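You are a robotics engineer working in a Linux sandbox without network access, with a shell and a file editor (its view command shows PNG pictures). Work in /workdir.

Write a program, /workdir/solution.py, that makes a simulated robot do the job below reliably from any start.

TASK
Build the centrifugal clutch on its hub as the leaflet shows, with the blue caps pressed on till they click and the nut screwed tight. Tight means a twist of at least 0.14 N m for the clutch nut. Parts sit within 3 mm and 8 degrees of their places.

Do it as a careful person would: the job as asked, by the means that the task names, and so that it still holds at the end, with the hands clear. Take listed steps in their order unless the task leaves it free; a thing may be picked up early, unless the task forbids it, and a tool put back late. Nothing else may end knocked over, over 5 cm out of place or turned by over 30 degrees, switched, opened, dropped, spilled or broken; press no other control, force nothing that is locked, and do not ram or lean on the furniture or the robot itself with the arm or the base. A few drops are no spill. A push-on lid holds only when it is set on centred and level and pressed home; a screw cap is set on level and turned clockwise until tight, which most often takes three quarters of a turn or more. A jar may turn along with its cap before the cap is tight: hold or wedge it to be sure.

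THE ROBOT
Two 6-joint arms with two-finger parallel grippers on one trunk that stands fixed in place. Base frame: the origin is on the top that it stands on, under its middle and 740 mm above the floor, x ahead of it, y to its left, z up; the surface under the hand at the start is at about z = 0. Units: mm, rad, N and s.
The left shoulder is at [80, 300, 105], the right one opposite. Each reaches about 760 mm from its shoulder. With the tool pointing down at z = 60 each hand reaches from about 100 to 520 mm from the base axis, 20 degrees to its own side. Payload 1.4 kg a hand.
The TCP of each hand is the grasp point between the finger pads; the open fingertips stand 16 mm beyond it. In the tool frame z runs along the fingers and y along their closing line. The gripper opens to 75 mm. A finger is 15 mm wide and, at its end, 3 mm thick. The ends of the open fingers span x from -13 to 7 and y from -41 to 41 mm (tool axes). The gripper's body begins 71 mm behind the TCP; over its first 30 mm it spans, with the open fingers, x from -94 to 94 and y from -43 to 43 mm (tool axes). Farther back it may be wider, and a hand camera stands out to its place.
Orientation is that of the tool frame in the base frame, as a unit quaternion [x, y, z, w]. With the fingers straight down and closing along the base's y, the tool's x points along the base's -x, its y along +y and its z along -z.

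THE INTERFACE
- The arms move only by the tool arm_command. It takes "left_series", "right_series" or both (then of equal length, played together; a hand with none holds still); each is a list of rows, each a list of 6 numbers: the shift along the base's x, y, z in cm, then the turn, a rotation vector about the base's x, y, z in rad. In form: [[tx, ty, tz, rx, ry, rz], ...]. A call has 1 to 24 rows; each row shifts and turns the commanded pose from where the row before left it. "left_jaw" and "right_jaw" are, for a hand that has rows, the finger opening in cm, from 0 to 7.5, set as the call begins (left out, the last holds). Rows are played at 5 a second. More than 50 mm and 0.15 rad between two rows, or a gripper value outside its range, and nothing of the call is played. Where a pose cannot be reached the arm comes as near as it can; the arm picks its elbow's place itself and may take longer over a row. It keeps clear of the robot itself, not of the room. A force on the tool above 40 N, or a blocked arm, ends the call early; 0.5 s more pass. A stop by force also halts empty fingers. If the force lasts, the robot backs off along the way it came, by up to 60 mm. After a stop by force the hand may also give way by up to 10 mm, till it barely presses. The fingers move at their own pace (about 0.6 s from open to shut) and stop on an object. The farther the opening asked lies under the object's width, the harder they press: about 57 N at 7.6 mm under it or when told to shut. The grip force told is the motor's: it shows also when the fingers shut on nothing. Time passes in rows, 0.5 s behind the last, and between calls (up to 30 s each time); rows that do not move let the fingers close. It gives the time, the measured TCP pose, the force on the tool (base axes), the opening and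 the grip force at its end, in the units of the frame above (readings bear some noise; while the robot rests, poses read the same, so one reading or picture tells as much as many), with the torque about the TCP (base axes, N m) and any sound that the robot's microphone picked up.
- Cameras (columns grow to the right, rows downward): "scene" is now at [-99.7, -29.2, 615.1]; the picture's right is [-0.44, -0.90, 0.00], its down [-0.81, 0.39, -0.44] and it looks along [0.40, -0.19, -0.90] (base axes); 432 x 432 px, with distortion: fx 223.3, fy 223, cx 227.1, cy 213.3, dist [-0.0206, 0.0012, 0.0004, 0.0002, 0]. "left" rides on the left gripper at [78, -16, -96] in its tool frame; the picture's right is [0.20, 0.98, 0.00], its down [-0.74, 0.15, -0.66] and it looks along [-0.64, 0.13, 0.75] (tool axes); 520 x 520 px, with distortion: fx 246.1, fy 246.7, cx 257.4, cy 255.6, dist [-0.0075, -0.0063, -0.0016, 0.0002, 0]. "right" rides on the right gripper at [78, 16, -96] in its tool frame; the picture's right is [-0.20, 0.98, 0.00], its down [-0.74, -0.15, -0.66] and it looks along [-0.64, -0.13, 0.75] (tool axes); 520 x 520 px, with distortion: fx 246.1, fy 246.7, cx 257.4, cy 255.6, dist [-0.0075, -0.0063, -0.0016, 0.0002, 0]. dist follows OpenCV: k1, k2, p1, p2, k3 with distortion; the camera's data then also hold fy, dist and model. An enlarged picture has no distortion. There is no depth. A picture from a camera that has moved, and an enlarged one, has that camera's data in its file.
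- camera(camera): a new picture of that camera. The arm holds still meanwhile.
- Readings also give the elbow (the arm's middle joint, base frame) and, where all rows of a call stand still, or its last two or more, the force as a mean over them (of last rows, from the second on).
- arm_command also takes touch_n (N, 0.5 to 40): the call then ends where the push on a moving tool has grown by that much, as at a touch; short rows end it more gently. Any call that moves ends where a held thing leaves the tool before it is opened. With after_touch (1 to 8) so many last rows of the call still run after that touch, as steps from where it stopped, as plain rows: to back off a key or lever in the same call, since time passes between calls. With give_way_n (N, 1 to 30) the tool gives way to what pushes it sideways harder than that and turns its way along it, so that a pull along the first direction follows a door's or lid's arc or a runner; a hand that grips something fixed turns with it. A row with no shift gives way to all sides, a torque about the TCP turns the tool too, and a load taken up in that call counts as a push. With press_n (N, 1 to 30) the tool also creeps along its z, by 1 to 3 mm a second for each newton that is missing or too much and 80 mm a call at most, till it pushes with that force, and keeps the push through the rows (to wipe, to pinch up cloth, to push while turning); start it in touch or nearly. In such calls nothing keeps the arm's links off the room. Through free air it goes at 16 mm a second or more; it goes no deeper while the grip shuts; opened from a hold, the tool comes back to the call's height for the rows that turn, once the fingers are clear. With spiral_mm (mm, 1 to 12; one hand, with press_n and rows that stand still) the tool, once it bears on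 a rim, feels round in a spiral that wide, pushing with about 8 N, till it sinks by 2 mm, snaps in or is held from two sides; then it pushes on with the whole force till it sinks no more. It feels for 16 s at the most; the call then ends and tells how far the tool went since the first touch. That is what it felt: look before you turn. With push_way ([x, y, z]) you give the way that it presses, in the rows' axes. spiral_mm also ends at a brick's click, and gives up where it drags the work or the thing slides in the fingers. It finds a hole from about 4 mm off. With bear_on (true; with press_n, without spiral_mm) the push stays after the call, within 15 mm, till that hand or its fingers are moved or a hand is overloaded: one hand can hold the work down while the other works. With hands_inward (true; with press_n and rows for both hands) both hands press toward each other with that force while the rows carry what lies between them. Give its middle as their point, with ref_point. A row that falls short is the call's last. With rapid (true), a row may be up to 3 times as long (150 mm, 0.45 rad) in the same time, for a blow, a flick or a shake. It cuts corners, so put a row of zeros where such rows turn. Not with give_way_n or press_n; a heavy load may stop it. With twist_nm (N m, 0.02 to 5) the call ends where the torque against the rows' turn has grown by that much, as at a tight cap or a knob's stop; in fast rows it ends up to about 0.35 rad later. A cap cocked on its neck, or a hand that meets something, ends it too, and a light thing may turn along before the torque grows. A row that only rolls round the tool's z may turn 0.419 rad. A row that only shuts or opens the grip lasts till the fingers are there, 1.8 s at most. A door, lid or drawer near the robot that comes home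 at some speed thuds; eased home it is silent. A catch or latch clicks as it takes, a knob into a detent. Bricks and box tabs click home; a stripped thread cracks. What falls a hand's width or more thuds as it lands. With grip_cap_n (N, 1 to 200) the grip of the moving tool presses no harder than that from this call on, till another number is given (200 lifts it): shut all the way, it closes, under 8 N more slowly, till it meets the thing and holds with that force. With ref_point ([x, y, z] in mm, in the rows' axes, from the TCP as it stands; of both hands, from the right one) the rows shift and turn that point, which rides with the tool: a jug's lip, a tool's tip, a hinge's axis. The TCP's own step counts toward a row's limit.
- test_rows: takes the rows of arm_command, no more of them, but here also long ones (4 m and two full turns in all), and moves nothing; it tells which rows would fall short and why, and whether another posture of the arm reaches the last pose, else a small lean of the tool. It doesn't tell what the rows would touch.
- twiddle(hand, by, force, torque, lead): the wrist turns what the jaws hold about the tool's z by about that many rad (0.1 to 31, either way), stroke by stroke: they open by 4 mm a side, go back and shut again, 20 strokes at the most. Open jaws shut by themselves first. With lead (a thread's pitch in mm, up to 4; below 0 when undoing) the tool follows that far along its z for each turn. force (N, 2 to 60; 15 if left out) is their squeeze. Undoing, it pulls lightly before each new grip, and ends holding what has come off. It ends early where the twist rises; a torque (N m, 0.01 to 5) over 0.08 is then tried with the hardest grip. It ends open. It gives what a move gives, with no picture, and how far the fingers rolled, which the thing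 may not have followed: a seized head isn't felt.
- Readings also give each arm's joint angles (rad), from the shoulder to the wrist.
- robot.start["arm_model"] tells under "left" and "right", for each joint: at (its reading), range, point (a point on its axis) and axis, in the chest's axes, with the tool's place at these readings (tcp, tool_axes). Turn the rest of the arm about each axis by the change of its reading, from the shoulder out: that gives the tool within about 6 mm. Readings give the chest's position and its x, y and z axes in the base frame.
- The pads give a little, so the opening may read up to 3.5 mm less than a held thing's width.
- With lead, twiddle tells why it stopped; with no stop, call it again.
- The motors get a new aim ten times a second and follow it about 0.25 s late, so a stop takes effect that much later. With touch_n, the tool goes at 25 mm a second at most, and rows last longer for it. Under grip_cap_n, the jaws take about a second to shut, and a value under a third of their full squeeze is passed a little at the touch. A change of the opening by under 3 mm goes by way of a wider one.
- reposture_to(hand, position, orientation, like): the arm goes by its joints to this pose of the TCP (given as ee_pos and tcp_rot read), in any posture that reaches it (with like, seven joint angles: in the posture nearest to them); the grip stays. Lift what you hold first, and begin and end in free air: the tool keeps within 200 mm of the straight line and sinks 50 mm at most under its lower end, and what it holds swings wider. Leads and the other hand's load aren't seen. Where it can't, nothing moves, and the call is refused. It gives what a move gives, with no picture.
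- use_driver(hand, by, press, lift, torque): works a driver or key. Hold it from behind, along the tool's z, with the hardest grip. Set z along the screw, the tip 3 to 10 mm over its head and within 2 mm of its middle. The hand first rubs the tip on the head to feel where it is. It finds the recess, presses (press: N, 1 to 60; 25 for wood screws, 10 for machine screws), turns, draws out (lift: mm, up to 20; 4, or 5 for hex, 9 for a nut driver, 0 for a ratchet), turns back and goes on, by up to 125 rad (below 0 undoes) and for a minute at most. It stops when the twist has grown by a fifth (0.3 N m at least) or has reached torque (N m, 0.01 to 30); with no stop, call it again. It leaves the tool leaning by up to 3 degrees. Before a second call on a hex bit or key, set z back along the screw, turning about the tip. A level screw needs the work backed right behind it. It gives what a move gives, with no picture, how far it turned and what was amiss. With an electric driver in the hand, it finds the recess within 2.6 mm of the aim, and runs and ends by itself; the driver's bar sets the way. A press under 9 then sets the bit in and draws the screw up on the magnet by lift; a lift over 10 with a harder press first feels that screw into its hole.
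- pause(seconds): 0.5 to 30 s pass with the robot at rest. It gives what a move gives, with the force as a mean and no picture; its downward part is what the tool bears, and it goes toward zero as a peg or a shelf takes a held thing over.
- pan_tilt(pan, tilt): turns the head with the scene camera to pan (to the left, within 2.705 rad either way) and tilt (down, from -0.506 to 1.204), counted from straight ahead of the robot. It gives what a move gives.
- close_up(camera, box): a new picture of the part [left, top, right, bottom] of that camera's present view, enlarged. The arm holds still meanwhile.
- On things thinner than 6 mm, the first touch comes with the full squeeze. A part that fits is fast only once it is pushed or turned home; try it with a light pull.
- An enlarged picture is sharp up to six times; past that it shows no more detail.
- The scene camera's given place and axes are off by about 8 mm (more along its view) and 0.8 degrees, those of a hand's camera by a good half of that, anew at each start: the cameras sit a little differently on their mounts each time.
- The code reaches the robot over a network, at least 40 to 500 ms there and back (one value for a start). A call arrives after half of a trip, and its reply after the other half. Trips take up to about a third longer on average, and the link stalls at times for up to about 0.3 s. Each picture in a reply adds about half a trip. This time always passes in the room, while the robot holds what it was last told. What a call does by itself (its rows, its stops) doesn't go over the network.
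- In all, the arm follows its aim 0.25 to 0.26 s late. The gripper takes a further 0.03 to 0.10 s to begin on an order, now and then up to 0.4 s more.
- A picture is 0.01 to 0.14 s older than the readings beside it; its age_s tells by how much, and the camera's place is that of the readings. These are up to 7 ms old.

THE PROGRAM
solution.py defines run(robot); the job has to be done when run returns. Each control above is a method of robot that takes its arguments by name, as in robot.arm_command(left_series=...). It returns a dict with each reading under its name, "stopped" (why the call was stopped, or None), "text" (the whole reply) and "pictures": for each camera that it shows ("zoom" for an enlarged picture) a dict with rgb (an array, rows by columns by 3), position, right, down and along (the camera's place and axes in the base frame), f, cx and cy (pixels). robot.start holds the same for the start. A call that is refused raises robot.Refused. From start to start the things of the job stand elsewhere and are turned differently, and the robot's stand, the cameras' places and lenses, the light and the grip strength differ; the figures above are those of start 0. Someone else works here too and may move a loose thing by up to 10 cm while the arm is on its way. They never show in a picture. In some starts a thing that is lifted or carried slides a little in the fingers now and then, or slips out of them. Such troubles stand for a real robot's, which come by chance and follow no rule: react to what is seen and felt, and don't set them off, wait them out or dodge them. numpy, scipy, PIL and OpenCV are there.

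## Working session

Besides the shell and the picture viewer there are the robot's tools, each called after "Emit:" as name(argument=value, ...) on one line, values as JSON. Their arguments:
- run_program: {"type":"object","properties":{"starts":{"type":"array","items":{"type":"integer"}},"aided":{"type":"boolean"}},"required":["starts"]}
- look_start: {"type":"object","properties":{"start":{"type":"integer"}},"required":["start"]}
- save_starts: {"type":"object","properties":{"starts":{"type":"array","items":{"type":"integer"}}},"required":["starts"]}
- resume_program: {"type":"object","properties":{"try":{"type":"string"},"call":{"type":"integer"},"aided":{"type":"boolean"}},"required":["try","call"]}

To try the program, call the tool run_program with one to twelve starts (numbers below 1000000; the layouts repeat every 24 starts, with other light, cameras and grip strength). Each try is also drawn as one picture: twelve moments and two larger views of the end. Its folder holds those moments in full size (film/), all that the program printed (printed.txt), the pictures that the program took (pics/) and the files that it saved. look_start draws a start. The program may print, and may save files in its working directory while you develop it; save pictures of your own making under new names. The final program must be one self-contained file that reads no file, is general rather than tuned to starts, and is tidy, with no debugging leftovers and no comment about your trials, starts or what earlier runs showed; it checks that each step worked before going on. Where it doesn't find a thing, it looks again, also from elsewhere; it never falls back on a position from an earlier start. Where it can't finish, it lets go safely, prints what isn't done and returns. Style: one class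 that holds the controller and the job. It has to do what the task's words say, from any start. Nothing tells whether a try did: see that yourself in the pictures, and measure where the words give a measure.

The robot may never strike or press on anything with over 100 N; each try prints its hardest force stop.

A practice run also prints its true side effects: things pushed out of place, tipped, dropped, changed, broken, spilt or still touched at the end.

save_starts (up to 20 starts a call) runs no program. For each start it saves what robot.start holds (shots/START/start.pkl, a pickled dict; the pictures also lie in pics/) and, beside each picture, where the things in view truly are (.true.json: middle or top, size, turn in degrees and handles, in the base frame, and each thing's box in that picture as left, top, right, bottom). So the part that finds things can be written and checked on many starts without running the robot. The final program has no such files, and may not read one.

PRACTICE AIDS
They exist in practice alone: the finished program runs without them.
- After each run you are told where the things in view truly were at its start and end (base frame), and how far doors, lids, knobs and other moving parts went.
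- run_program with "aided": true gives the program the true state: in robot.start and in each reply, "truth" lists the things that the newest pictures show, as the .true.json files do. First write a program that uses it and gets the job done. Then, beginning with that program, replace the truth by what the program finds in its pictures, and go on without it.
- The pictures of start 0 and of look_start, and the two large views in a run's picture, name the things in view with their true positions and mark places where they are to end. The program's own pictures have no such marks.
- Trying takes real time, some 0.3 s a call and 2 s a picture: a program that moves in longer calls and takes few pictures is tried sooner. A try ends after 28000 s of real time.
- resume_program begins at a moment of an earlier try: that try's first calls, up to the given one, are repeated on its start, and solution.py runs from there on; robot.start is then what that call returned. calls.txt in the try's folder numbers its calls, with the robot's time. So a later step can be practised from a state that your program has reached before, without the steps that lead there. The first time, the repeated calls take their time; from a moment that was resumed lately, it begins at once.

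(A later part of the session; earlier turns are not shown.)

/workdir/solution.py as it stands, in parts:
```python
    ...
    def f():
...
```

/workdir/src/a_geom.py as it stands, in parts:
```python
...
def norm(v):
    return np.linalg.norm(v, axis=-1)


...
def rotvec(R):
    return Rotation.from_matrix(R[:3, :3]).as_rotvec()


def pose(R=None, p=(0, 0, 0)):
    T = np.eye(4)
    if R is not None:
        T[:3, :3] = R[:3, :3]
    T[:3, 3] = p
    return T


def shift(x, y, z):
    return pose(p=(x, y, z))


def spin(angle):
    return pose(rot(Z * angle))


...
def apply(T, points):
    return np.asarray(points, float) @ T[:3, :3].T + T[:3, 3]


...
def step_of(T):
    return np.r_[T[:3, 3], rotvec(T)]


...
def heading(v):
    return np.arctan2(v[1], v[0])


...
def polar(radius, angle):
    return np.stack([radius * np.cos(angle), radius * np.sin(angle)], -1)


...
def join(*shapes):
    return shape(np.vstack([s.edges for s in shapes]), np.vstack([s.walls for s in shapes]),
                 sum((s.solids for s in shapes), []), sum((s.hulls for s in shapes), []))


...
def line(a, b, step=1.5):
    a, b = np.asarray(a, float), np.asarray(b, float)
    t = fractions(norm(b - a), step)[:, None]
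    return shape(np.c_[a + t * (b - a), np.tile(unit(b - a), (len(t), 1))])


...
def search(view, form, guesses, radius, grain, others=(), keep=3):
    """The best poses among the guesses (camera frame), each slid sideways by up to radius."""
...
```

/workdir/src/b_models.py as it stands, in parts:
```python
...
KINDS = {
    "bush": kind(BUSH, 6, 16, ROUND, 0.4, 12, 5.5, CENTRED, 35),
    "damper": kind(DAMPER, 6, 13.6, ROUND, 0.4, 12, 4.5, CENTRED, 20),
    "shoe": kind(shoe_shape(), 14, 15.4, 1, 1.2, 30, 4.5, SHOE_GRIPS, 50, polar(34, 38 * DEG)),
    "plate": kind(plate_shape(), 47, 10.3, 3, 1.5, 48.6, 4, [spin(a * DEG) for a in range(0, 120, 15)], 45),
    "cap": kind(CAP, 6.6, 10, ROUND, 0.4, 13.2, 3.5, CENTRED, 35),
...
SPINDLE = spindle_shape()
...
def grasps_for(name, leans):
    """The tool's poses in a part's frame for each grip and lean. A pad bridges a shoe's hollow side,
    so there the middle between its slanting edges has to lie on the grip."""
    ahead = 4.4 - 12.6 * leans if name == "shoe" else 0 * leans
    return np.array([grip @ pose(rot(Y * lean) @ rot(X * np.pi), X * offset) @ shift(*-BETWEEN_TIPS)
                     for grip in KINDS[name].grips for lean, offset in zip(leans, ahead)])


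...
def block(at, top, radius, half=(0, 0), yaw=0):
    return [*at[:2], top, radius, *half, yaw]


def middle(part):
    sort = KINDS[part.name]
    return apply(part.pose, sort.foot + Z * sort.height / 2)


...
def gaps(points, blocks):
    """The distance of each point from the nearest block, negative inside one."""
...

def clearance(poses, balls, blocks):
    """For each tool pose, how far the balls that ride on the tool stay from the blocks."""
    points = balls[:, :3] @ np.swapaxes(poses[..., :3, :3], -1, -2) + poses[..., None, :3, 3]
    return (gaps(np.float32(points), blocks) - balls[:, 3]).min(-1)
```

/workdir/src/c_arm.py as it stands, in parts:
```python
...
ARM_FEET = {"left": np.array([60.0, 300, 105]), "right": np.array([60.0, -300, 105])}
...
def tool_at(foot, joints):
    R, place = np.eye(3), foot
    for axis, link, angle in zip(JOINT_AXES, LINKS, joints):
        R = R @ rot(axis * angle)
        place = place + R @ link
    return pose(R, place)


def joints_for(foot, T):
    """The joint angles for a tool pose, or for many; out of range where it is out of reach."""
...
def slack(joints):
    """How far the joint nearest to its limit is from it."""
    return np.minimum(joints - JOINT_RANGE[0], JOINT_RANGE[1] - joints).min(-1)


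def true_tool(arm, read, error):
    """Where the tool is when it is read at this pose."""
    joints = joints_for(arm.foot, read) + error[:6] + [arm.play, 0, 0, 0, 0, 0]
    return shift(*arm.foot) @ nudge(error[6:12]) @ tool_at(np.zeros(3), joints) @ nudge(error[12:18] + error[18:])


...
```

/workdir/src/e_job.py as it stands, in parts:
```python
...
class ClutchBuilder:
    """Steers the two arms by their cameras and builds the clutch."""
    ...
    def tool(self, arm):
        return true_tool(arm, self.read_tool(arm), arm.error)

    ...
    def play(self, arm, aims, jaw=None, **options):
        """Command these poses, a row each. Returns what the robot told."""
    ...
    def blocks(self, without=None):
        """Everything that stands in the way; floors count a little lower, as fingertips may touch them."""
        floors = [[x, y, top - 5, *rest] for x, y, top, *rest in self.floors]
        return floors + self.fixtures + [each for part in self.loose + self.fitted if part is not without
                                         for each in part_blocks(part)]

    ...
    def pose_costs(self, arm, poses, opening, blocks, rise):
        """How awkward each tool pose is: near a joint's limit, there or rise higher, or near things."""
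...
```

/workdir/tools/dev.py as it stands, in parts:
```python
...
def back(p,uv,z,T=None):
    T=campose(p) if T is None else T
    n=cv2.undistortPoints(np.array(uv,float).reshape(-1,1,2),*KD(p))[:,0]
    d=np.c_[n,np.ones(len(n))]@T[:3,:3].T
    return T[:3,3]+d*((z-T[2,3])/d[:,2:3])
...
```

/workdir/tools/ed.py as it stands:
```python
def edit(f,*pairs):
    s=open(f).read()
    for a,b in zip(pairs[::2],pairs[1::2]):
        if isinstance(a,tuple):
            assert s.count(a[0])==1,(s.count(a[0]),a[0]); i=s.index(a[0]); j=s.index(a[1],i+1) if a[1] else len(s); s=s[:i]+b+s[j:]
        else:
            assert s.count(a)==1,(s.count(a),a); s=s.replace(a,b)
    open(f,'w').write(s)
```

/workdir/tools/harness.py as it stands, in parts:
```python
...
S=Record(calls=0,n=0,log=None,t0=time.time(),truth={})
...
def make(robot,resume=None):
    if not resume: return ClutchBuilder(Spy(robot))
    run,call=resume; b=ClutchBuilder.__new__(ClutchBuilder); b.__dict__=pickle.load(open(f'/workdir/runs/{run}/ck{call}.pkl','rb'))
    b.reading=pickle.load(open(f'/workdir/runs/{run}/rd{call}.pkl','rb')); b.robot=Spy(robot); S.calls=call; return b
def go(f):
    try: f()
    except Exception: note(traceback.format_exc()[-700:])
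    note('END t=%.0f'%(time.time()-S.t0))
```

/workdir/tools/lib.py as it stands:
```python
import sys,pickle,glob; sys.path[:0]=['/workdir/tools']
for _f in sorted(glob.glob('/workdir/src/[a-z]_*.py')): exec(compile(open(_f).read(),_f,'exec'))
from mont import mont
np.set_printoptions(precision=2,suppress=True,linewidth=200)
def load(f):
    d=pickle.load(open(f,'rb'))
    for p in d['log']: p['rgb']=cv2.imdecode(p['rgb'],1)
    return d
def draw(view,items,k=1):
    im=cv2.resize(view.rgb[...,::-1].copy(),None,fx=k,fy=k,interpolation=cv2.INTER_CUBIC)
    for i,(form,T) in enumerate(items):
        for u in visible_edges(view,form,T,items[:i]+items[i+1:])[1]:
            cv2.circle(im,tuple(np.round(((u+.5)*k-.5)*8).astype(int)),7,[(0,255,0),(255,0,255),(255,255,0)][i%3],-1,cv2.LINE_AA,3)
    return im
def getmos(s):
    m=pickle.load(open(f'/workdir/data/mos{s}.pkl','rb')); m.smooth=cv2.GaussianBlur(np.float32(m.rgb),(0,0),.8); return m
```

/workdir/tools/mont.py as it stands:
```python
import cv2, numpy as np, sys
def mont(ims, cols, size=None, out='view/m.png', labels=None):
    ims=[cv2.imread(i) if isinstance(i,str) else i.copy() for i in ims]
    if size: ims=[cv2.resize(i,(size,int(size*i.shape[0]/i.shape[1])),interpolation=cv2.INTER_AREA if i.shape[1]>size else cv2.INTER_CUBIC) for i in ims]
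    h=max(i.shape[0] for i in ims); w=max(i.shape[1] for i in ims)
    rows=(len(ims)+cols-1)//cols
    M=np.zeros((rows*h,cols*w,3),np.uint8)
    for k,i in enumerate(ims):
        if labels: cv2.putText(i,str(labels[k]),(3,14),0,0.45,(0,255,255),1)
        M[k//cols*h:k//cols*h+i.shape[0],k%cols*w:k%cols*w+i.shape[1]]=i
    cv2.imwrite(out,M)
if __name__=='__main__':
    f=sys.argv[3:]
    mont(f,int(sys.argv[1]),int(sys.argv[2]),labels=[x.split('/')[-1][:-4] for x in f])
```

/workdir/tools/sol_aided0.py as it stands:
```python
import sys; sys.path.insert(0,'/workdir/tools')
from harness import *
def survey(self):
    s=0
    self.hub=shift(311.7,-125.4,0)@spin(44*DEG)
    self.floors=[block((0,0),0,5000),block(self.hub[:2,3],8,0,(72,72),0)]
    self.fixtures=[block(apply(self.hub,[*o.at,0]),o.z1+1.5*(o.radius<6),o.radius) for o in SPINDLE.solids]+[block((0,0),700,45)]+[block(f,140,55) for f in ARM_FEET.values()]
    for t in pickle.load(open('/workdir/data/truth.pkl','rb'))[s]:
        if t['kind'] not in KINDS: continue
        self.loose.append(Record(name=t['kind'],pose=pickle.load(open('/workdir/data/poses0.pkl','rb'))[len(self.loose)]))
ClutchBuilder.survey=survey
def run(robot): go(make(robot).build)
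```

View /workdir/data/mos0.png

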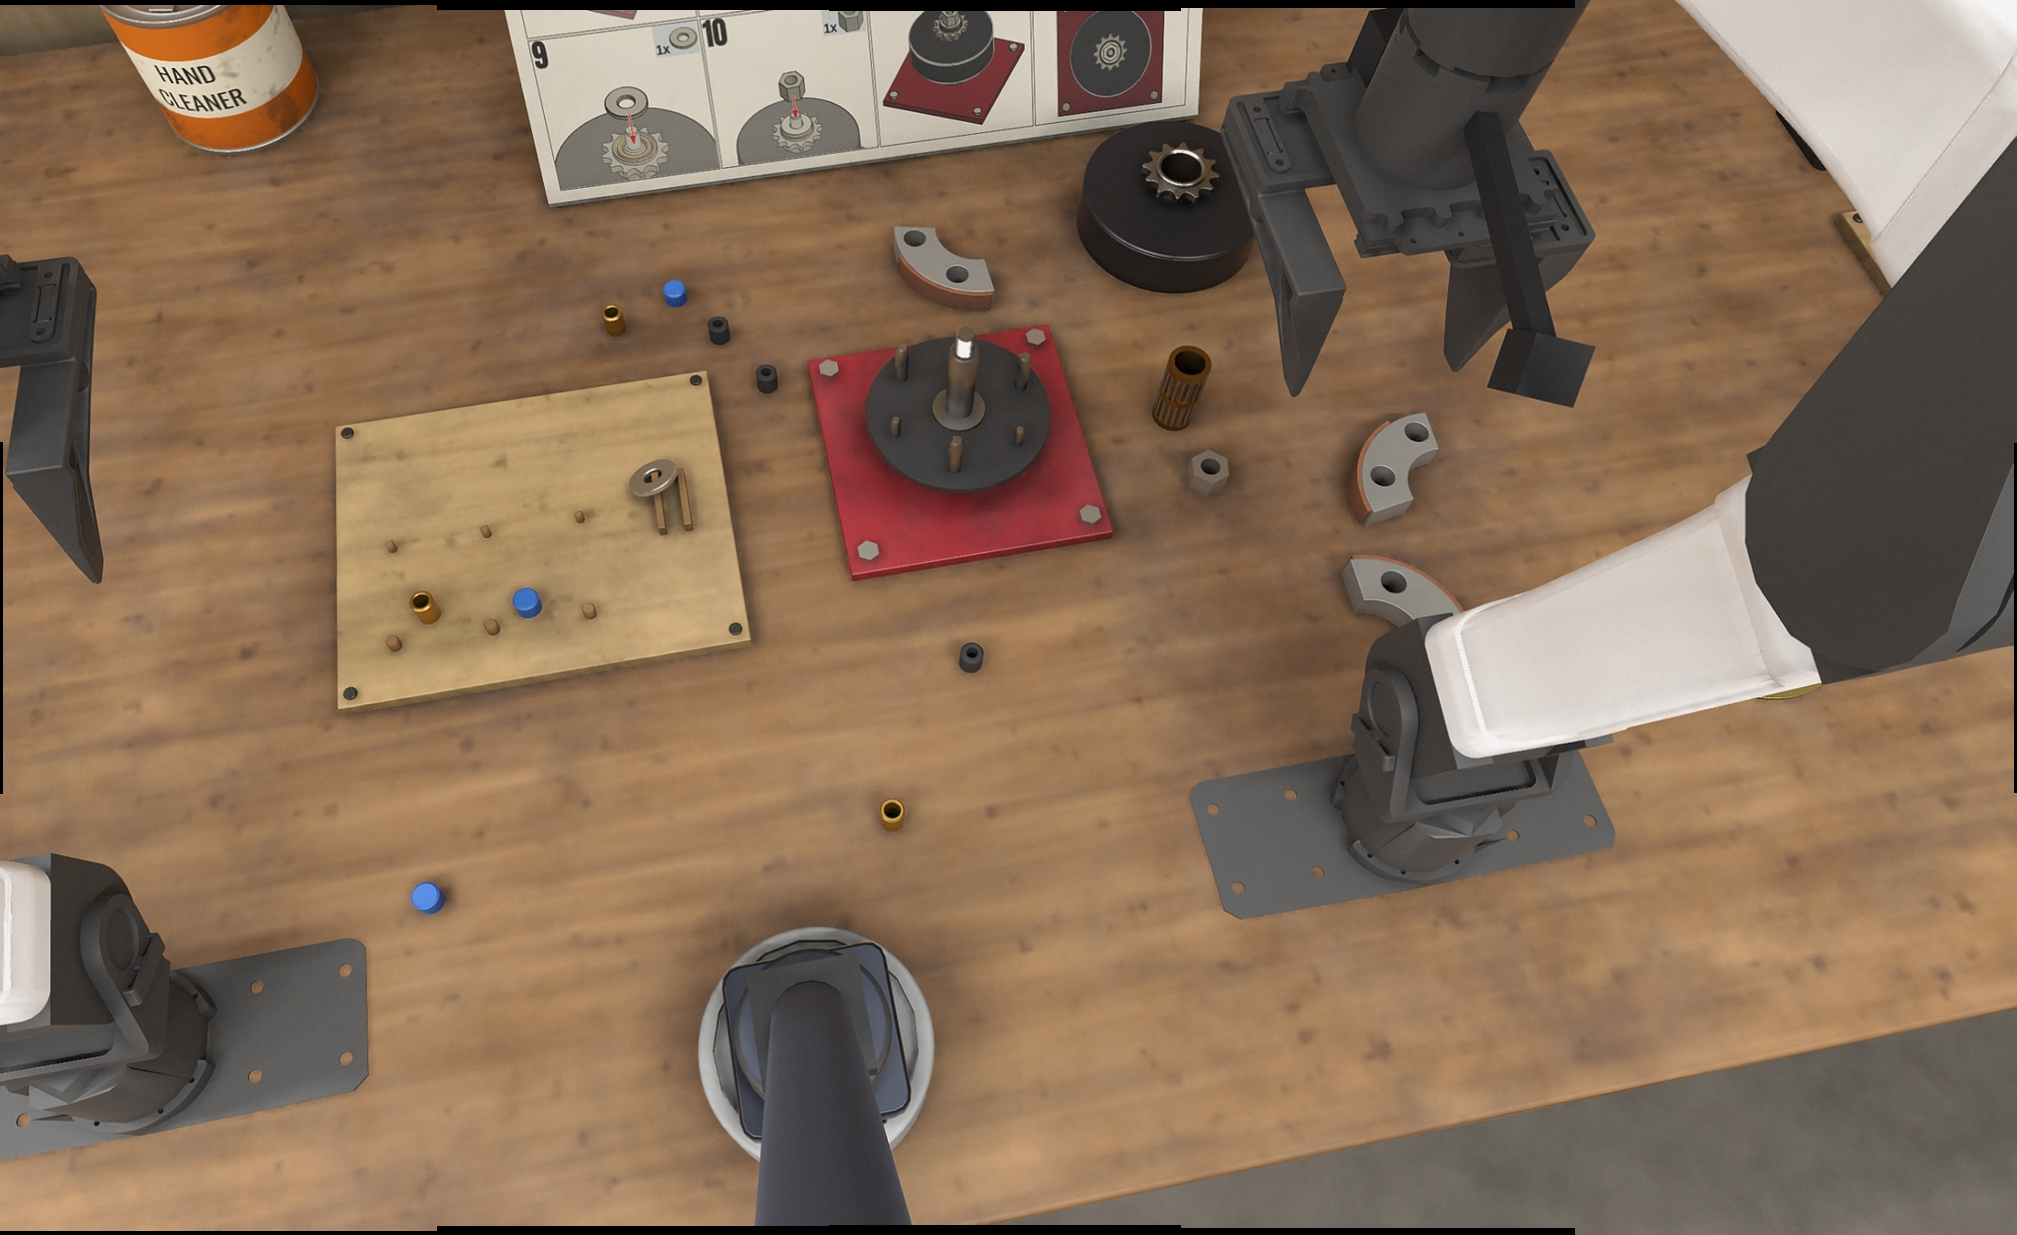

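```bash
cd /workdir && python3 -c "
import sys; sys.path.insert(0,'tools')
from lib import *
O=pickle.load(open('runs/020_start0/t.pkl','rb'))
seen=set()
for r,az,yaw,lean,T,t in O:
    if t is None: continue
    if t['text'] not in seen and len(seen)<5: seen.add(t['text']); print(t.keys(), t['text'])
truth=pickle.load(open('data/truth.pkl','rb'))
for s in range(24):
    out=[]
    for t in truth[s]:
        if t['kind'] not in KINDS: continue
        c=np.array(t['centre'][:2])
        d=min(norm(c-f[:2]) for f in ARM_FEET.values()); p=norm(c)
        if d<175 or p<150: out.append('%s(%d,%d) r%d p%d'%(t['kind'],*c,d,p))
    print(s,' | '.join(out))
"
```

```text
dict_keys(['stopped', 'text', 'right hand would fall short', 'truth', 'pictures']) right hand would fall short: row 4, 5, 6, 7 (row 4: the arm would meet the robot's body; short by 29.0 mm and 0.0 rad; no clear posture reaches the last pose from here; it does with the tool turned by [0.244, 0.419, 0.209] rad about the base axes)
dict_keys(['stopped', 'text', 'right hand would fall short', 'truth', 'pictures']) right hand would fall short: row 4, 5, 6, 7 (row 4: the arm would meet the robot's body; short by 34.0 mm and 0.0 rad; no clear posture reaches the last pose from here; it does with the tool turned by [0.262, 0.454, 0.0] rad about the base axes)
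dict_keys(['stopped', 'text', 'every row is in reach', 'truth', 'pictures']) every row is in reach
dict_keys(['stopped', 'text', 'right hand would fall short', 'truth', 'pictures']) right hand would fall short: row 4, 5, 6, 7 (row 4: the arm would meet the robot's body; short by 5.0 mm and 0.0 rad; no clear posture reaches the last pose from here; it does with the tool turned by [-0.052, 0.262, 0.0] rad about the base axes)
dict_keys(['stopped', 'text', 'right hand would fall short', 'truth', 'pictures']) right hand would fall short: row 4, 5, 6, 7 (row 4: the arm would meet the robot's body; short by 29.0 mm and 0.0 rad; no clear posture reaches the last pose from here; it does with the tool turned by [-0.087, 0.471, -0.209] rad about the base axes)
0 shoe(165,-340) r112 p377 | cap(106,170) r137 p200 | bush(104,-54) r249 p117
1 bush(89,133) r169 p160 | shoe(129,13) r295 p129
2 shoe(81,-75) r225 p110 | bush(50,134) r166 p143
3 cap(163,204) r140 p261 | damper(123,383) r104 p402
4 drum(-46,-181) r159 p186 | cap(177,-399) r153 p436
5 shoe(143,3) r308 p143 | bush(115,176) r135 p210
6 shoe(159,-163) r169 p227
7 nut(63,165) r135 p176 | plate(186,-397) r159 p438
8 shoe(116,-147) r162 p187 | plate(201,-364) r154 p415 | cap(107,175) r133 p205
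9 plate(157,-189) r147 p245 | nut(192,281) r133 p340
10 shoe(154,-160) r168 p222 | bearing(52,-85) r215 p99 | bush(75,149) r151 p166
11 damper(197,297) r137 p356 | bush(100,91) r212 p135 | cap(189,247) r139 p311
12 shoe(137,31) r279 p140
13 bearing(128,25) r283 p130 | bush(206,-225) r164 p305
14 shoe(47,158) r142 p164 | cap(139,391) r120 p414
15 shoe(126,-81) r228 p149 | nut(134,153) r164 p203 | bush(141,235) r103 p274 | cap(15,176) r131 p176
16 shoe(178,-266) r122 p320 | bush(146,235) r107 p276 | damper(121,-174) r139 p211
17 shoe(197,-229) r154 p302
18 shoe(118,40) r266 p124 | plate(89,-110) r192 p141 | damper(121,191) r124 p226 | cap(174,299) r114 p345 | damper(201,226) r159 p302
19 bearing(76,106) r194 p130 | damper(133,33) r276 p137
20 plate(177,-206) r150 p271 | bearing(154,172) r158 p230 | damper(170,287) r110 p333
21 shoe(202,-305) r142 p365 | shoe(171,-187) r158 p253 | plate(125,-454) r167 p470
22 bush(103,178) r129 p205 | shoe(165,-275) r107 p320 | cap(204,254) r151 p325
23 shoe(153,-255) r103 p297 | plate(132,-459) r174 p477
```

```bash
cd /workdir && cat > solution.py <<'EOF'
import sys; sys.path.insert(0,'/workdir/tools')
from sol_aided0 import *
def run(robot):
    b=make(robot); arm=b.arms[1]; OUT=[]; rng=np.random.default_rng(0)
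    def f():
        for jaw,n in((23,700),(75,200)):
            b.play(arm,[arm.aim]*4,jaw=jaw); k=0
            while k<n:
                p=arm.foot[:2]+polar(rng.uniform(90,190),rng.uniform(-100,140)*DEG) if rng.random()<.65 else polar(rng.uniform(90,170),rng.uniform(-110,20)*DEG)
                yaw=rng.uniform(0,360); lean=rng.uniform(-40,40)
                T=shift(*p,0)@spin(yaw*DEG)@pose(rot(Y*lean*DEG)@rot(X*np.pi))@shift(*-BETWEEN_TIPS)
                zs=[130,100,80,60,45,30,20,10,0]
                if slack(joints_for(arm.foot,np.array([shift(0,0,z)@T for z in zs]))).min()<0.01: continue
                up=joints_for(arm.foot,shift(0,0,130)@T)
                A=[arm.aim]+[tool_at(arm.foot,x) for x in np.linspace(arm.joints,up,3)[1:-1]]+[shift(0,0,z)@T for z in zs]
                t=robot.test_rows(right_series=[np.r_[(c-a)[:3,3]/10,rotvec(c@inv(a))].tolist() for a,c in zip(A,A[1:])]); OUT.append((jaw,A[1:],t['text'])); k+=1
                if time.time()-S.t0>500: return
    go(f); pickle.dump(OUT,open('t.pkl','wb'))
EOF
```

```text
(no output)
```

Emit:
run_program(starts=[0], aided=true)

```text
start 0: the program ran to its end; ended at 398 s after 902 calls; force stops 0; side effects: none; picture: runs/021_start0/film.png
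truly, at the start (base frame, mm): clutch shoe middle [165.0, -340.0, 8.0], turned -107.0 degrees; clutch shoe middle [434.0, -150.0, 8.0], turned 77.0 degrees; bronze pivot bush middle [255.0, 162.0, 17.0], turned -33.0 degrees; clutch shoe middle [249.0, -364.0, 8.0], turned -4.0 degrees; side plate middle [129.0, -520.0, 6.0], turned 174.0 degrees; needle bearing middle [311.0, -258.0, 24.0], turned 56.0 degrees; sprocket drum middle [451.0, -295.0, 24.0], turned 9.0 degrees; thrust washer middle [313.0, 38.0, 16.0], turned -103.0 degrees; blue retaining cap middle [250.0, 111.0, 14.0], turned -120.0 degrees; blue retaining cap middle [106.0, 170.0, 5.0], turned 134.0 degrees; clutch nut middle [264.0, -263.0, 8.0], turned 19.0 degrees; hand cleaner tin middle [665.0, 270.0, 50.0], turned -100.0 degrees; clutch leaflet middle [629.0, -130.0, 133.0], turned -90.0 degrees; rusty recoil spring middle [570.0, 520.0, 7.0], turned -90.0 degrees; scrap tray middle [170.0, 515.0, 14.0], turned -90.0 degrees; gasket set carton middle [675.0, -630.0, 55.0], turned -94.0 degrees
truly, at the end (base frame, mm): clutch shoe middle [165.0, -340.0, 8.0], turned -107.0 degrees; clutch shoe middle [434.0, -150.0, 8.0], turned 77.0 degrees; bronze pivot bush middle [255.0, 162.0, 17.0], turned -33.0 degrees; clutch shoe middle [249.0, -364.0, 8.0], turned -4.0 degrees; side plate middle [129.0, -520.0, 6.0], turned 174.0 degrees; needle bearing middle [311.0, -258.0, 24.0], turned 56.0 degrees; sprocket drum middle [451.0, -295.0, 24.0], turned 9.0 degrees; thrust washer middle [313.0, 38.0, 16.0], turned -103.0 degrees; blue retaining cap middle [250.0, 111.0, 14.0], turned -120.0 degrees; blue retaining cap middle [106.0, 170.0, 5.0], turned 134.0 degrees; clutch nut middle [264.0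, -263.0, 8.0], turned 19.0 degrees; hand cleaner tin middle [665.0, 270.0, 50.0], turned -100.0 degrees; clutch leaflet middle [629.0, -130.0, 133.0], turned -90.0 degrees; rusty recoil spring middle [570.0, 520.0, 7.0], turned -90.0 degrees; scrap tray middle [170.0, 515.0, 14.0], turned -90.0 degrees; gasket set carton middle [675.0, -630.0, 55.0], turned -94.0 degrees
```

```bash
cd /workdir && cat > tools/selfc.py <<'EOF'
from lib import *
import re
O=pickle.load(open('runs/021_start0/t.pkl','rb'))
P=[];why={}
for jaw,A,t in O:
    m=re.search(r'fall short: row ([0-9, ]+)\(row \d+: ([^;]*); short by ([0-9.]+) mm and ([0-9.]+)',t)
    if not m: P+=[(jaw,T,1) for T in A[3:]]; continue
    rows=[int(x) for x in m[1].replace(',',' ').split()]; why[m[2]]=why.get(m[2],0)+1
    k=rows[0]-1
    if 'body' not in m[2] or k<2: continue
    P+=[(jaw,T,1) for T in A[max(k-2,1):k]]+[(jaw,A[k],0)]
    P+=[(jaw,shift(0,0,float(m[3]))@A[k],2)]
print(why,len(P),sum(p[2]==0 for p in P))
pickle.dump(P,open('data/selfc.pkl','wb'))
im=np.full((1100,1500,3),255,np.uint8)
def px(p): return (int(200-p[1]*2.4),int(750-p[0]*2.4))
for jaw,A,t in O:
    if jaw!=23: continue
    tip=apply(A[-1],BETWEEN_TIPS); m=re.search(r'fall short: row (\d+)',t); k=int(m[1]) if m else 99
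    col=(0,160,0) if k==99 else (255,0,0) if k>=9 else (0,160,255) if k>=7 else (0,0,255)
    cv2.circle(im,px(tip),4,col,-1); cv2.line(im,px(tip),px(tip-A[-1][:3,2]*15),col)
cv2.circle(im,px((0,0)),5,(0,0,0));cv2.circle(im,px((60,-300)),5,(0,0,0)); cv2.imwrite('view/m.png',im)
EOF
python3 tools/selfc.py
```

```text
{"the arm would meet the robot's body": 377, 'joint 4 at its end (1 is at the shoulder)': 2} 4889 325
```

View /workdir/view/m.png

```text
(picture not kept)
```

```bash
cd /workdir && cat > tools/selfc2.py <<'EOF'
from lib import *
from scipy.optimize import least_squares
P=[p for p in pickle.load(open('data/selfc.pkl','rb')) if p[2]<2]
T=np.array([p[1] for p in P]); ok=np.array([p[2] for p in P]); jaw=np.array([p[0] for p in P])
F=ARM_FEET['right']
def pts(B): return B[:,:3]@np.swapaxes(T[:,:3,:3],1,2)+T[:,None,:3,3]
def box(p,c,h):
    d=np.abs(p-c)-h; return norm(np.maximum(d,0))+np.minimum(d.max(-1),0)
def cyl(p,c,r,top):
    d=np.stack([norm(p[...,:2]-c)-r,p[...,2]-top],-1); return norm(np.maximum(d,0))+np.minimum(d.max(-1),0)
names='camx camy camz camr  px0 px1 py pz0 pz1 pr tipr motr  bx by bz b2r b2top poler footr foottop'.split()
x0=np.array([85,16,-104,36, -90,8,46,-62,-100,5,8,45, 40,100,70,55,140,25,45,40.])
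def model(x):
    d=dict(zip(names,x)); g=Record(**d)
    B=[[g.camx,g.camy,g.camz,g.camr]]+[[a,y,z,g.pr] for a in(g.px0,(g.px0+g.px1)/2,g.px1) for y in(-g.py,0,g.py) for z in(g.pz0,g.pz1)]+[[0,y,12,g.tipr] for y in(-14,14)]+[[a,y,-20,g.tipr] for y in(-19,19) for a in(0,-32)]+[[-44,0,z,g.motr] for z in(-135,-175)]
    B=np.array(B); p=pts(B)
    G=np.stack([box(p,[*F[:2],0],[g.bx,g.by,g.bz]),cyl(p,F[:2],g.b2r,g.b2top),cyl(p,[0,0],g.poler,700),cyl(p,[0,0],g.footr,g.foottop)],-1)-B[:,3,None]
    return G
def res(x):
    g=model(x).min((1,2)); return np.r_[np.log1p(np.exp(np.where(ok,-g,g)/1.5))*np.where(ok,1,1.5),(x-x0)/25]
r=least_squares(res,x0,loss='soft_l1'); G=model(r.x); g=G.min((1,2))
print(dict(zip(names,r.x.round(0).tolist())))
print('ok: pct',np.percentile(g[ok==1],[0,.5,1,3,10]),'bad',np.percentile(g[ok==0],[50,80,90,95,99,100]))
import collections; print(collections.Counter(tuple(int(v) for v in np.unravel_index(x.argmin(),x.shape)) for x in G[ok==0]).most_common(20))
for i in np.argsort(-np.where(ok,-g,g))[:25]: print(ok[i],jaw[i],'%.0f'%g[i],apply(T[i],BETWEEN_TIPS).round(0),'cam',apply(T[i],[78,16,-96]).round(0),'mot',apply(T[i],[-44,0,-166]).round(0),joints_for(F,T[i]))
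EOF
python3 tools/selfc2.py
```

```text
Still running in the background as job /tmp/bash_jobs.1000/7b4fe484ce71 (pid 3654).
```

```bash
cd /workdir && kill -- -$(cat /tmp/bash_jobs.1000/7b4fe484ce71/pid); sed -i "s/loss='soft_l1')/loss='soft_l1',max_nfev=40)/" tools/selfc2.py; time timeout 200 python3 tools/selfc2.py
```

```text
{'camx': 92.0, 'camy': 20.0, 'camz': -85.0, 'camr': 94.0, 'px0': -93.0, 'px1': 5.0, 'py': 45.0, 'pz0': -41.0, 'pz1': -83.0, 'pr': 85.0, 'tipr': 109.0, 'motr': 21.0, 'bx': -32.0, 'by': 39.0, 'bz': -1.0, 'b2r': -19.0, 'b2top': 80.0, 'poler': -72.0, 'footr': -33.0, 'foottop': 26.0}
ok: pct [-16.8   -7.81  -5.77  -1.63   4.59] bad [-2.55  3.27  8.03 16.03 37.59 43.47]
[((0, 1), 144), ((20, 0), 16), ((19, 0), 14), ((0, 0), 11), ((21, 0), 10), ((1, 3), 9), ((0, 2), 8), ((5, 3), 8), ((23, 0), 8), ((2, 2), 7), ((23, 3), 7), ((22, 0), 6), ((5, 1), 6), ((1, 0), 6), ((0, 3), 5), ((1, 2), 5), ((21, 1), 5), ((5, 0), 5), ((4, 2), 5), ((3, 2), 4)]
0 23 43 [  68. -126.   80.] cam [ 107. -150.  210.] mot [ -25. -109.  241.] [ 1.99 -0.18  2.19  1.3   0.24 -0.95]
0 23 41 [ -28. -172.   60.] cam [ -65. -218.  184.] mot [   2. -102.  231.] [ 1.86 -0.18  2.24  1.23 -0.12  0.69]
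0 75 40 [ 131. -139.   80.] cam [ 137. -157.  216.] mot [   5. -104.  214.] [ 1.84 -0.13  2.27  1.3   0.45 -0.96]
0 23 38 [ -35. -132.  100.] cam [ -72. -215.  204.] mot [ -29. -108.  285.] [ 2.   -0.25  2.07  1.25  0.06  0.67]
0 23 36 [   8. -144.  100.] cam [   5. -217.  217.] mot [ -3. -89. 278.] [ 1.86 -0.18  2.04  1.35 -0.01  0.1 ]
0 75 35 [ -29. -107.  100.] cam [-138. -126.  182.] mot [ -43. -112.  286.] [ 2.07 -0.2   2.03  1.38  0.3   1.77]
0 23 35 [ -14. -101.  100.] cam [  85. -136.  190.] mot [ -13. -101.  287.] [ 1.92 -0.26  2.07  1.21 -0.2  -1.02]
0 23 29 [  30. -115.  100.] cam [  95. -169.  209.] mot [ -2. -97. 283.] [ 1.87 -0.24  2.06  1.29 -0.02 -0.77]
0 23 29 [  39. -145.  100.] cam [  60. -209.  220.] mot [  6. -90. 276.] [ 1.82 -0.18  2.05  1.38  0.03 -0.29]
0 23 26 [ -21. -101.  100.] cam [-129. -132.  179.] mot [ -39. -109.  286.] [ 2.05 -0.21  2.04  1.34  0.34  1.63]
0 75 23 [   9. -127.    0.] cam [  41. -112.  133.] mot [ -58. -211.  152.] [ 2.5  -0.34  2.68  0.82  0.38 -1.54]
0 75 22 [   0. -127.    0.] cam [ -65. -108.  120.] mot [  64. -130.  175.] [ 1.55 -0.3   2.55  0.89 -0.12  1.6 ]
0 23 22 [  -5. -121.  100.] cam [ -36. -200.  209.] mot [  1. -85. 283.] [ 1.84 -0.2   2.03  1.27  0.02  0.45]
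0 75 20 [  74. -103.   20.] cam [ 137. -117.  142.] mot [   5. -106.  194.] [ 1.84 -0.19  2.39  0.97  0.14 -1.33]
0 75 19 [ -19. -111.    0.] cam [-79. -85. 121.] mot [  46. -123.  174.] [ 1.65 -0.27  2.54  0.84 -0.13  1.82]
0 75 18 [  41. -120.   10.] cam [ 164. -171.   45.] mot [ 121. -142.  177.] [ 1.2  -0.28  2.53  0.97 -0.69 -1.7 ]
1 75 -17 [117.  -8. 130.] cam [ 10.   2. 216.] mot [110.  -8. 317.] [1.4  0.08 1.64 1.36 0.27 1.34]
1 23 -17 [ 173. -398.   20.] cam [ 220. -409.  149.] mot [  82. -407.  183.] [-1.37 -0.64  2.69  1.06 -0.28  1.68]
1 23 -16 [ 98. -85.   0.] cam [  97. -153.  120.] mot [ 83. -23. 175.] [ 1.49  0.16  2.13  0.96  0.04 -0.31]
0 75 16 [  72. -130.   45.] cam [  72. -108.  181.] mot [ 166. -215.  183.] [ 0.68 -0.45  2.61  1.07 -0.5   1.4 ]
0 75 16 [100. -77.  10.] cam [158. -76. 135.] mot [  26. -101.  180.] [ 1.74 -0.18  2.44  0.85  0.19 -1.71]
0 75 16 [ 172. -244.   45.] cam [ 107. -178.  147.] mot [ 190. -256.  231.] [ 0.32 -0.56  2.46  1.16  0.1   0.93]
0 75 16 [  83. -155.   60.] cam [ -35. -161.  131.] mot [  51. -161.  244.] [ 1.64 -0.54  2.41  1.23  0.4   1.43]
1 23 -16 [  44. -404.   60.] cam [  -6. -324.  161.] mot [  57. -419.  246.] [-1.6  -0.65  2.44  1.26 -0.09 -0.75]
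1 23 -15 [ 175. -386.   20.] cam [  46. -371.   68.] mot [ 108. -387.  194.] [-1.07 -0.83  2.71  0.95 -0.52 -0.99]
real	0m31.295s
user	0m32.469s
sys	0m2.138s
```

```bash
cd /workdir && cat > tools/selfc2.py <<'EOF'
from lib import *
from scipy.optimize import least_squares
P=[p for p in pickle.load(open('data/selfc.pkl','rb')) if p[2]<2]
T=np.array([p[1] for p in P]); ok=np.array([p[2] for p in P]); jaw=np.array([p[0] for p in P])
F=ARM_FEET['right']
def pts(B): return B[:,:3]@np.swapaxes(T[:,:3,:3],1,2)+T[:,None,:3,3]
def cap(p,a,b,r):
    a,b=np.array(a,float),np.array(b,float); t=np.clip((p-a)@(b-a)/((b-a)@(b-a)),0,1); return norm(p-a-t[...,None]*(b-a))-r
names='camx camy camz  px0 px1 py pz pr tipr motx motz motr  by bz br b2r b2top p0x p0y p1x poler footx footz footr'.split()
x0=np.array([85,16,-104, -70,-10,30,-80,25,8,-44,-175,55, 80,0,60,50,100, 0,0,-30,40,0,0,70.])
def model(x):
    d=dict(zip(names,x)); g=Record(**d)
    B=[[g.camx,g.camy,g.camz,36]]+[[a,y,g.pz,g.pr] for a in(g.px0,g.px1) for y in(-g.py,g.py)]+[[g.motx,0,g.motz,g.motr]]+[[0,y,8,g.tipr] for y in(-1,1)]+[[-16,y,-20,g.tipr+12] for y in(-1,1)]
    B=np.array(B); p=pts(B); p[:,-4:]+=(T[:,None,:3,1]*B[-4:,1,None])*jaw[:,None,None]/2
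    G=np.stack([cap(p,[60,-300-g.by,g.bz],[60,-300+g.by,g.bz],g.br),cap(p,[60,-300,0],[60,-300,g.b2top],g.b2r),cap(p,[g.p0x,g.p0y,0],[g.p1x,g.p0y,600],g.poler),norm(p-[g.footx,0,g.footz])-g.footr],-1)-B[:,3,None]
    return G
def res(x):
    g=model(x).min((1,2)); return np.r_[np.logaddexp(0,np.where(ok,-g,g)/1.5)*np.where(ok,1,1.5),(x-x0)/15]
r=least_squares(res,x0,loss='soft_l1',max_nfev=40); G=model(r.x); g=G.min((1,2))
print(dict(zip(names,r.x.round(0).tolist())))
print('ok: pct',np.percentile(g[ok==1],[0,.5,1,3,10]),'bad',np.percentile(g[ok==0],[50,80,90,95,99,100]))
import collections; print(collections.Counter(tuple(int(v) for v in np.unravel_index(x.argmin(),x.shape)) for x in G[ok==0]).most_common(20))
for i in np.argsort(-np.where(ok,-g,g))[:12]: print(ok[i],jaw[i],'%.0f'%g[i],apply(T[i],BETWEEN_TIPS).round(0),'cam',apply(T[i],[78,16,-96]).round(0),'mot',apply(T[i],[-44,0,-166]).round(0),joints_for(F,T[i]))
EOF
time timeout 200 python3 tools/selfc2.py
```

```text
{'camx': 91.0, 'camy': 19.0, 'camz': -91.0, 'px0': -73.0, 'px1': -8.0, 'py': 25.0, 'pz': -57.0, 'pr': 52.0, 'tipr': 44.0, 'motx': -45.0, 'motz': -176.0, 'motr': 60.0, 'by': 69.0, 'bz': 25.0, 'br': 16.0, 'b2r': 37.0, 'b2top': 97.0, 'p0x': 26.0, 'p0y': 1.0, 'p1x': -235.0, 'poler': 6.0, 'footx': -5.0, 'footz': 13.0, 'footr': 29.0}
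ok: pct [-16.08  -6.26  -4.49  -0.43   5.06] bad [-3.8   1.77  5.46  8.98 27.16 33.9 ]
[((0, 1), 143), ((1, 2), 28), ((2, 2), 18), ((9, 0), 12), ((0, 2), 11), ((0, 0), 11), ((6, 0), 11), ((7, 0), 11), ((8, 0), 9), ((1, 0), 8), ((3, 1), 8), ((2, 1), 8), ((3, 0), 7), ((1, 1), 5), ((7, 1), 4), ((2, 0), 4), ((4, 0), 4), ((4, 1), 3), ((9, 3), 3), ((9, 2), 3)]
0 75 34 [ 131. -139.   80.] cam [ 137. -157.  216.] mot [   5. -104.  214.] [ 1.84 -0.13  2.27  1.3   0.45 -0.96]
0 23 28 [  68. -126.   80.] cam [ 107. -150.  210.] mot [ -25. -109.  241.] [ 1.99 -0.18  2.19  1.3   0.24 -0.95]
0 23 28 [  39. -145.  100.] cam [  60. -209.  220.] mot [  6. -90. 276.] [ 1.82 -0.18  2.05  1.38  0.03 -0.29]
0 23 27 [ -21. -101.  100.] cam [-129. -132.  179.] mot [ -39. -109.  286.] [ 2.05 -0.21  2.04  1.34  0.34  1.63]
0 23 27 [ -28. -172.   60.] cam [ -65. -218.  184.] mot [   2. -102.  231.] [ 1.86 -0.18  2.24  1.23 -0.12  0.69]
0 75 18 [  48. -120.   20.] cam [   2. -192.  129.] mot [ 61. -87. 203.] [ 1.57 -0.18  2.34  0.94  0.01  0.37]
0 23 16 [   8. -144.  100.] cam [   5. -217.  217.] mot [ -3. -89. 278.] [ 1.86 -0.18  2.04  1.35 -0.01  0.1 ]
1 23 -16 [ 173. -398.   20.] cam [ 220. -409.  149.] mot [  82. -407.  183.] [-1.37 -0.64  2.69  1.06 -0.28  1.68]
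0 75 14 [ 110. -222.  100.] cam [  57. -292.  206.] mot [ 123. -195.  284.] [ 1.03 -0.61  2.27  1.41 -0.01 -0.08]
0 75 13 [103. -85.  30.] cam [ 103. -155.  148.] mot [ 90. -27. 207.] [ 1.46  0.09  2.07  1.06  0.03 -0.33]
0 23 13 [ 103. -214.  100.] cam [  56. -293.  203.] mot [ 111. -192.  285.] [ 1.13 -0.64  2.28  1.39 -0.01 -0.08]
1 23 -13 [ 175. -386.   20.] cam [  46. -371.   68.] mot [ 108. -387.  194.] [-1.07 -0.83  2.71  0.95 -0.52 -0.99]
real	0m8.920s
user	0m11.504s
sys	0m0.928s
```

```bash
cd /workdir && cat > tools/mkposes.py <<'EOF'
from lib import *
truth=pickle.load(open('data/truth.pkl','rb')); P0=pickle.load(open('data/poses0.pkl','rb'))
t0=[t for t in truth[0] if t['kind'] in KINDS]; print(t0[0])
for t,P in zip(t0,P0):
    if t['kind'] in('shoe','plate','drum','nut'): print(t['kind'],step_of(inv(shift(*t['centre'])@spin(t['yaw']*DEG))@P)/UNITS[6:12])
for s in (2,9,12,23):
  for t in truth[s]:
    if t['kind'] in KINDS and t.get('tilt',0) and t['tilt']>10: print(s,t)
EOF
python3 tools/mkposes.py; cat shots/2/pics/*scene*.true.json | head -c 1500
```

```text
{'name': 'clutch shoe', 'centre': [165.0, -340.0, 8.0], 'size': [61.0, 51.0, 16.0], 'yaw': -107.0, 'tilt': 0, 'foot_top_z': [0.0, 16.0], 'kind': 'shoe'}
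shoe [-21.21 -26.57  -8.     0.     0.    13.4 ]
shoe [-21.21 -26.57  -8.     0.     0.    13.4 ]
shoe [-21.21 -26.57  -8.     0.     0.    13.4 ]
plate [ 0.  0. -6.  0.  0.  0.]
drum [  0.   0. -24.   0.   0.   0.]
nut [ 0.  0. -8.  0.  0. 30.]
2 {'name': 'thrust washer', 'centre': [228.0, 92.0, 16.0], 'size': [28.0, 28.0, 3.0], 'yaw': -87.0, 'tilt': 24, 'foot_top_z': [7.0, 25.0], 'kind': 'washer'}
2 {'name': 'bronze pivot bush', 'centre': [265.0, 275.0, 6.0], 'size': [12.0, 12.0, 16.0], 'yaw': -179.0, 'tilt': 90, 'foot_top_z': [-2.0, 13.0], 'kind': 'bush'}
9 {'name': 'blue retaining cap', 'centre': [412.0, 83.0, 5.0], 'size': [13.0, 13.0, 10.0], 'yaw': -101.0, 'tilt': 180, 'foot_top_z': [0.0, 10.0], 'kind': 'cap'}
9 {'name': 'rubber damper', 'centre': [250.0, 419.0, 6.0], 'size': [12.0, 12.0, 14.0], 'yaw': -176.0, 'tilt': 90, 'foot_top_z': [-2.0, 13.0], 'kind': 'damper'}
12 {'name': 'bronze pivot bush', 'centre': [309.0, 157.0, 6.0], 'size': [12.0, 12.0, 16.0], 'yaw': -175.0, 'tilt': 90, 'foot_top_z': [-2.0, 13.0], 'kind': 'bush'}
12 {'name': 'thrust washer', 'centre': [316.0, 240.0, 16.0], 'size': [28.0, 28.0, 3.0], 'yaw': -95.0, 'tilt': 25, 'foot_top_z': [6.0, 26.0], 'kind': 'washer'}
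12 {'name': 'blue retaining cap', 'centre': [360.0, 167.0, 5.0], 'size': [13.0, 13.0, 10.0], 'yaw': 103.0, 'tilt': 180, 'foot_top_z': [0.0, 10.0], 'kind': 'cap'}
23 {'name': 'rubber damper', 'centre': [397.0, 143.0, 6.0], 'size': [12.0, 12.0, 14.0], 'yaw': -91.0, 'tilt': 90, 'foot_top_z': [-2.0, 13.0], 'kind': 'damper'}
23 {'name': 'needle bearing', 'centre': [283.0, 240.0, 11.0], 'size': [23.0, 22.0, 48.0], 'yaw': 0.0, 'tilt': 90, 'foot_top_z': [-3.0, 25.0], 'kind': 'bearing'}
23 {'name': 'thrust washer', 'centre': [293.0, 76.0, 15.0], 'size': [28.0, 28.0, 3.0], 'yaw': -74.0, 'tilt': 21, 'foot_top_z': [7.0, 23.0], 'kind': 'washer'}
{"time_s": 0.0, "things": [{"name": "bronze pivot bush", "centre": [422.0, 202.0, 8.0], "size": [12.0, 12.0, 16.0], "yaw": -131.0, "tilt": 0, "foot_top_z": [0.0, 16.0]}, {"name": "clutch shoe", "centre": [81.0, -75.0, 8.0], "size": [61.0, 51.0, 16.0], "yaw": -159.0, "tilt": 0, "foot_top_z": [0.0, 16.0], "box": [221, 229, 232, 253]}, {"name": "clutch shoe", "centre": [395.0, -185.0, 8.0], "size": [61.0, 51.0, 16.0], "yaw": -13.0, "tilt": 0, "foot_top_z": [0.0, 16.0], "box": [224, 152, 236, 167]}, {"name": "clutch shoe", "centre": [382.0, -96.0, 8.0], "size": [61.0, 51.0, 16.0], "yaw": 113.0, "tilt": 0, "foot_top_z": [0.0, 16.0], "box": [198, 164, 218, 173]}, {"name": "side plate", "centre": [174.0, -496.0, 6.0], "size": [94.0, 94.0, 11.0], "yaw": -164.0, "tilt": 0, "foot_top_z": [0.0, 11.0], "box": [315, 175, 338, 197]}, {"name": "needle bearing", "centre": [428.0, -3.0, 24.0], "size": [23.0, 22.0, 48.0], "yaw": -49.0, "tilt": 0, "foot_top_z": [0.0, 48.0], "box": [178, 155, 186, 168]}, {"name": "sprocket drum", "centre": [359.0, -447.0, 24.0], "size": [111.0, 111.0, 48.0], "yaw": -98.0, "tilt": 0, "foot_top_z": [0.0, 48.0], "box": [279, 137, 292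, 163]}, {"name": "thrust washer", "centre": [228.0, 92.0, 16.0], "size": [28.0, 28.0, 3.0], "yaw": -87.0, "tilt": 24, "foot_top_z": [7.0, 25.0], "box": [162, 211, 170, 219]}, {"name": "blue retaining cap", "centre": [415.0, 163.0, 5.0], "size": [13.0, 13.0, 10.0], "yaw": 127.0, "tilt": 0, "foot_top_z": [0.0, 10.0]}, {"name": "clutch nu
```

```bash
cd /workdir
python3 - <<'EOF'
import sys; sys.path.insert(0,'tools')
from ed import edit
edit('src/c_arm.py','''def true_tool(arm''','''def body_gap(arm, poses, opening):
    """About how much nearer to its own feet and mast the robot would let the hand come."""
    balls = np.array([[91, -19 * np.sign(arm.foot[1]), -91, 36], [-45, 0, -176, 70]] +
                     [[x, side * y, z, radius] for side in (-1, 1) for x, y, z, radius in
                      ([-73, 25, -57, 52], [-8, 25, -57, 52], [-16, opening / 2, -20, 56], [0, opening / 2, 8, 44])])
    points, least = riding(poses, balls), np.inf
    x, y = arm.foot[:2]
    for start, run, radius in (([x, y - 69, 25], 138 * Y, 16), ([x, y, 0], 97 * Z, 37),
                               ([26, 0, 0], 600 * Z - 261 * X, 6), ([-5, 0, 0], 13 * Z, 29)):
        along = np.clip((points - start) @ run / (run @ run), 0, 1)[..., None]
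        least = np.minimum(least, norm(points - start - along * run) - radius - balls[:, 3])
    return least.min(-1)


def true_tool(arm''')
edit('src/b_models.py',('def clearance(',None),'''def riding(poses, balls):
    """For each tool pose, the middles of the balls that ride on the tool."""
    return balls[:, :3] @ np.swapaxes(poses[..., :3, :3], -1, -2) + poses[..., None, :3, 3]


def clearance(poses, balls, blocks):
    return (gaps(np.float32(riding(poses, balls)), blocks) - balls[:, 3]).min(-1)
''')
EOF
cat > tools/offline.py <<'EOF'
from lib import *
import lib
TRUTH=pickle.load(open('/workdir/data/truth.pkl','rb')); HUBS=pickle.load(open('/workdir/data/hubobs.pkl','rb'))
def tpose(t):
    k=t['kind']; T=shift(*t['centre'])@spin(t['yaw']*DEG)
    if k=='shoe': return T@shift(-21.21,-26.57,-8)@spin(13.4*DEG)
    return T@shift(0,0,-round(KINDS[k].height/2+.01+.4*(k=='plate')))@spin(30*DEG*(k=='nut'))
def builder(s):
    b=ClutchBuilder(Record(start=pickle.load(open(f'/workdir/shots/{s}/start.pkl','rb'))))
    W=HUBS[s]['W']; b.hub=shift(*W[:2,3],0)@spin(heading(W[:,0]))
    b.floors=[block((0,0),0,5000),block(b.hub[:2,3],8,0,(72,72),0)]
    b.fixtures=[block(apply(b.hub,[*o.at,0]),o.z1+1.5*(o.radius<6),o.radius) for o in SPINDLE.solids]
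    b.loose=[Record(name=t['kind'],pose=tpose(t),tilt=t['tilt']) for t in TRUTH[s] if t['kind'] in KINDS]
    return b
EOF
cat > /tmp/a.py <<'EOF'
import sys; sys.path.insert(0,'/workdir/tools')
from offline import *
for s in range(24):
    b=builder(s); out=[]
    for p in b.loose:
        c=middle(p); sort=KINDS[p.name]
        if min(norm(c[:2]-f[:2]) for f in ARM_FEET.values())>180 and norm(c[:2])>150: continue
        res=[]
        for L in([-8,0,8],[-24,-16,16,24],[-40,-32,32,40]):
            best=-99
            for arm in b.arms:
                P=p.pose@sort.turns@grasps_for(p.name,np.array(L)*DEG)[:,None]
                cost=b.pose_costs(arm,P,sort.width+11,b.blocks(p),15)
                g=np.minimum(body_gap(arm,P,sort.width+11),body_gap(arm,shift(0,0,40)@P,sort.width+11))
                best=max(best,np.where(cost<5,g,-99).max())
            res.append(int(best))
        if res[0]<12: out.append('%s(%d,%d)%s'%(p.name,*c[:2],res))
    print(s,*out)
EOF
python3 /tmp/a.py
```

```text
0
1
2
3 damper(123,383)[3, 5, 10]
4
5
6
7
8
9
10
11
12
13
14
15
16
17
18
19
20
21
22 shoe(164,-275)[2, 12, 154]
23 shoe(152,-254)[-23, 190, 189]
```

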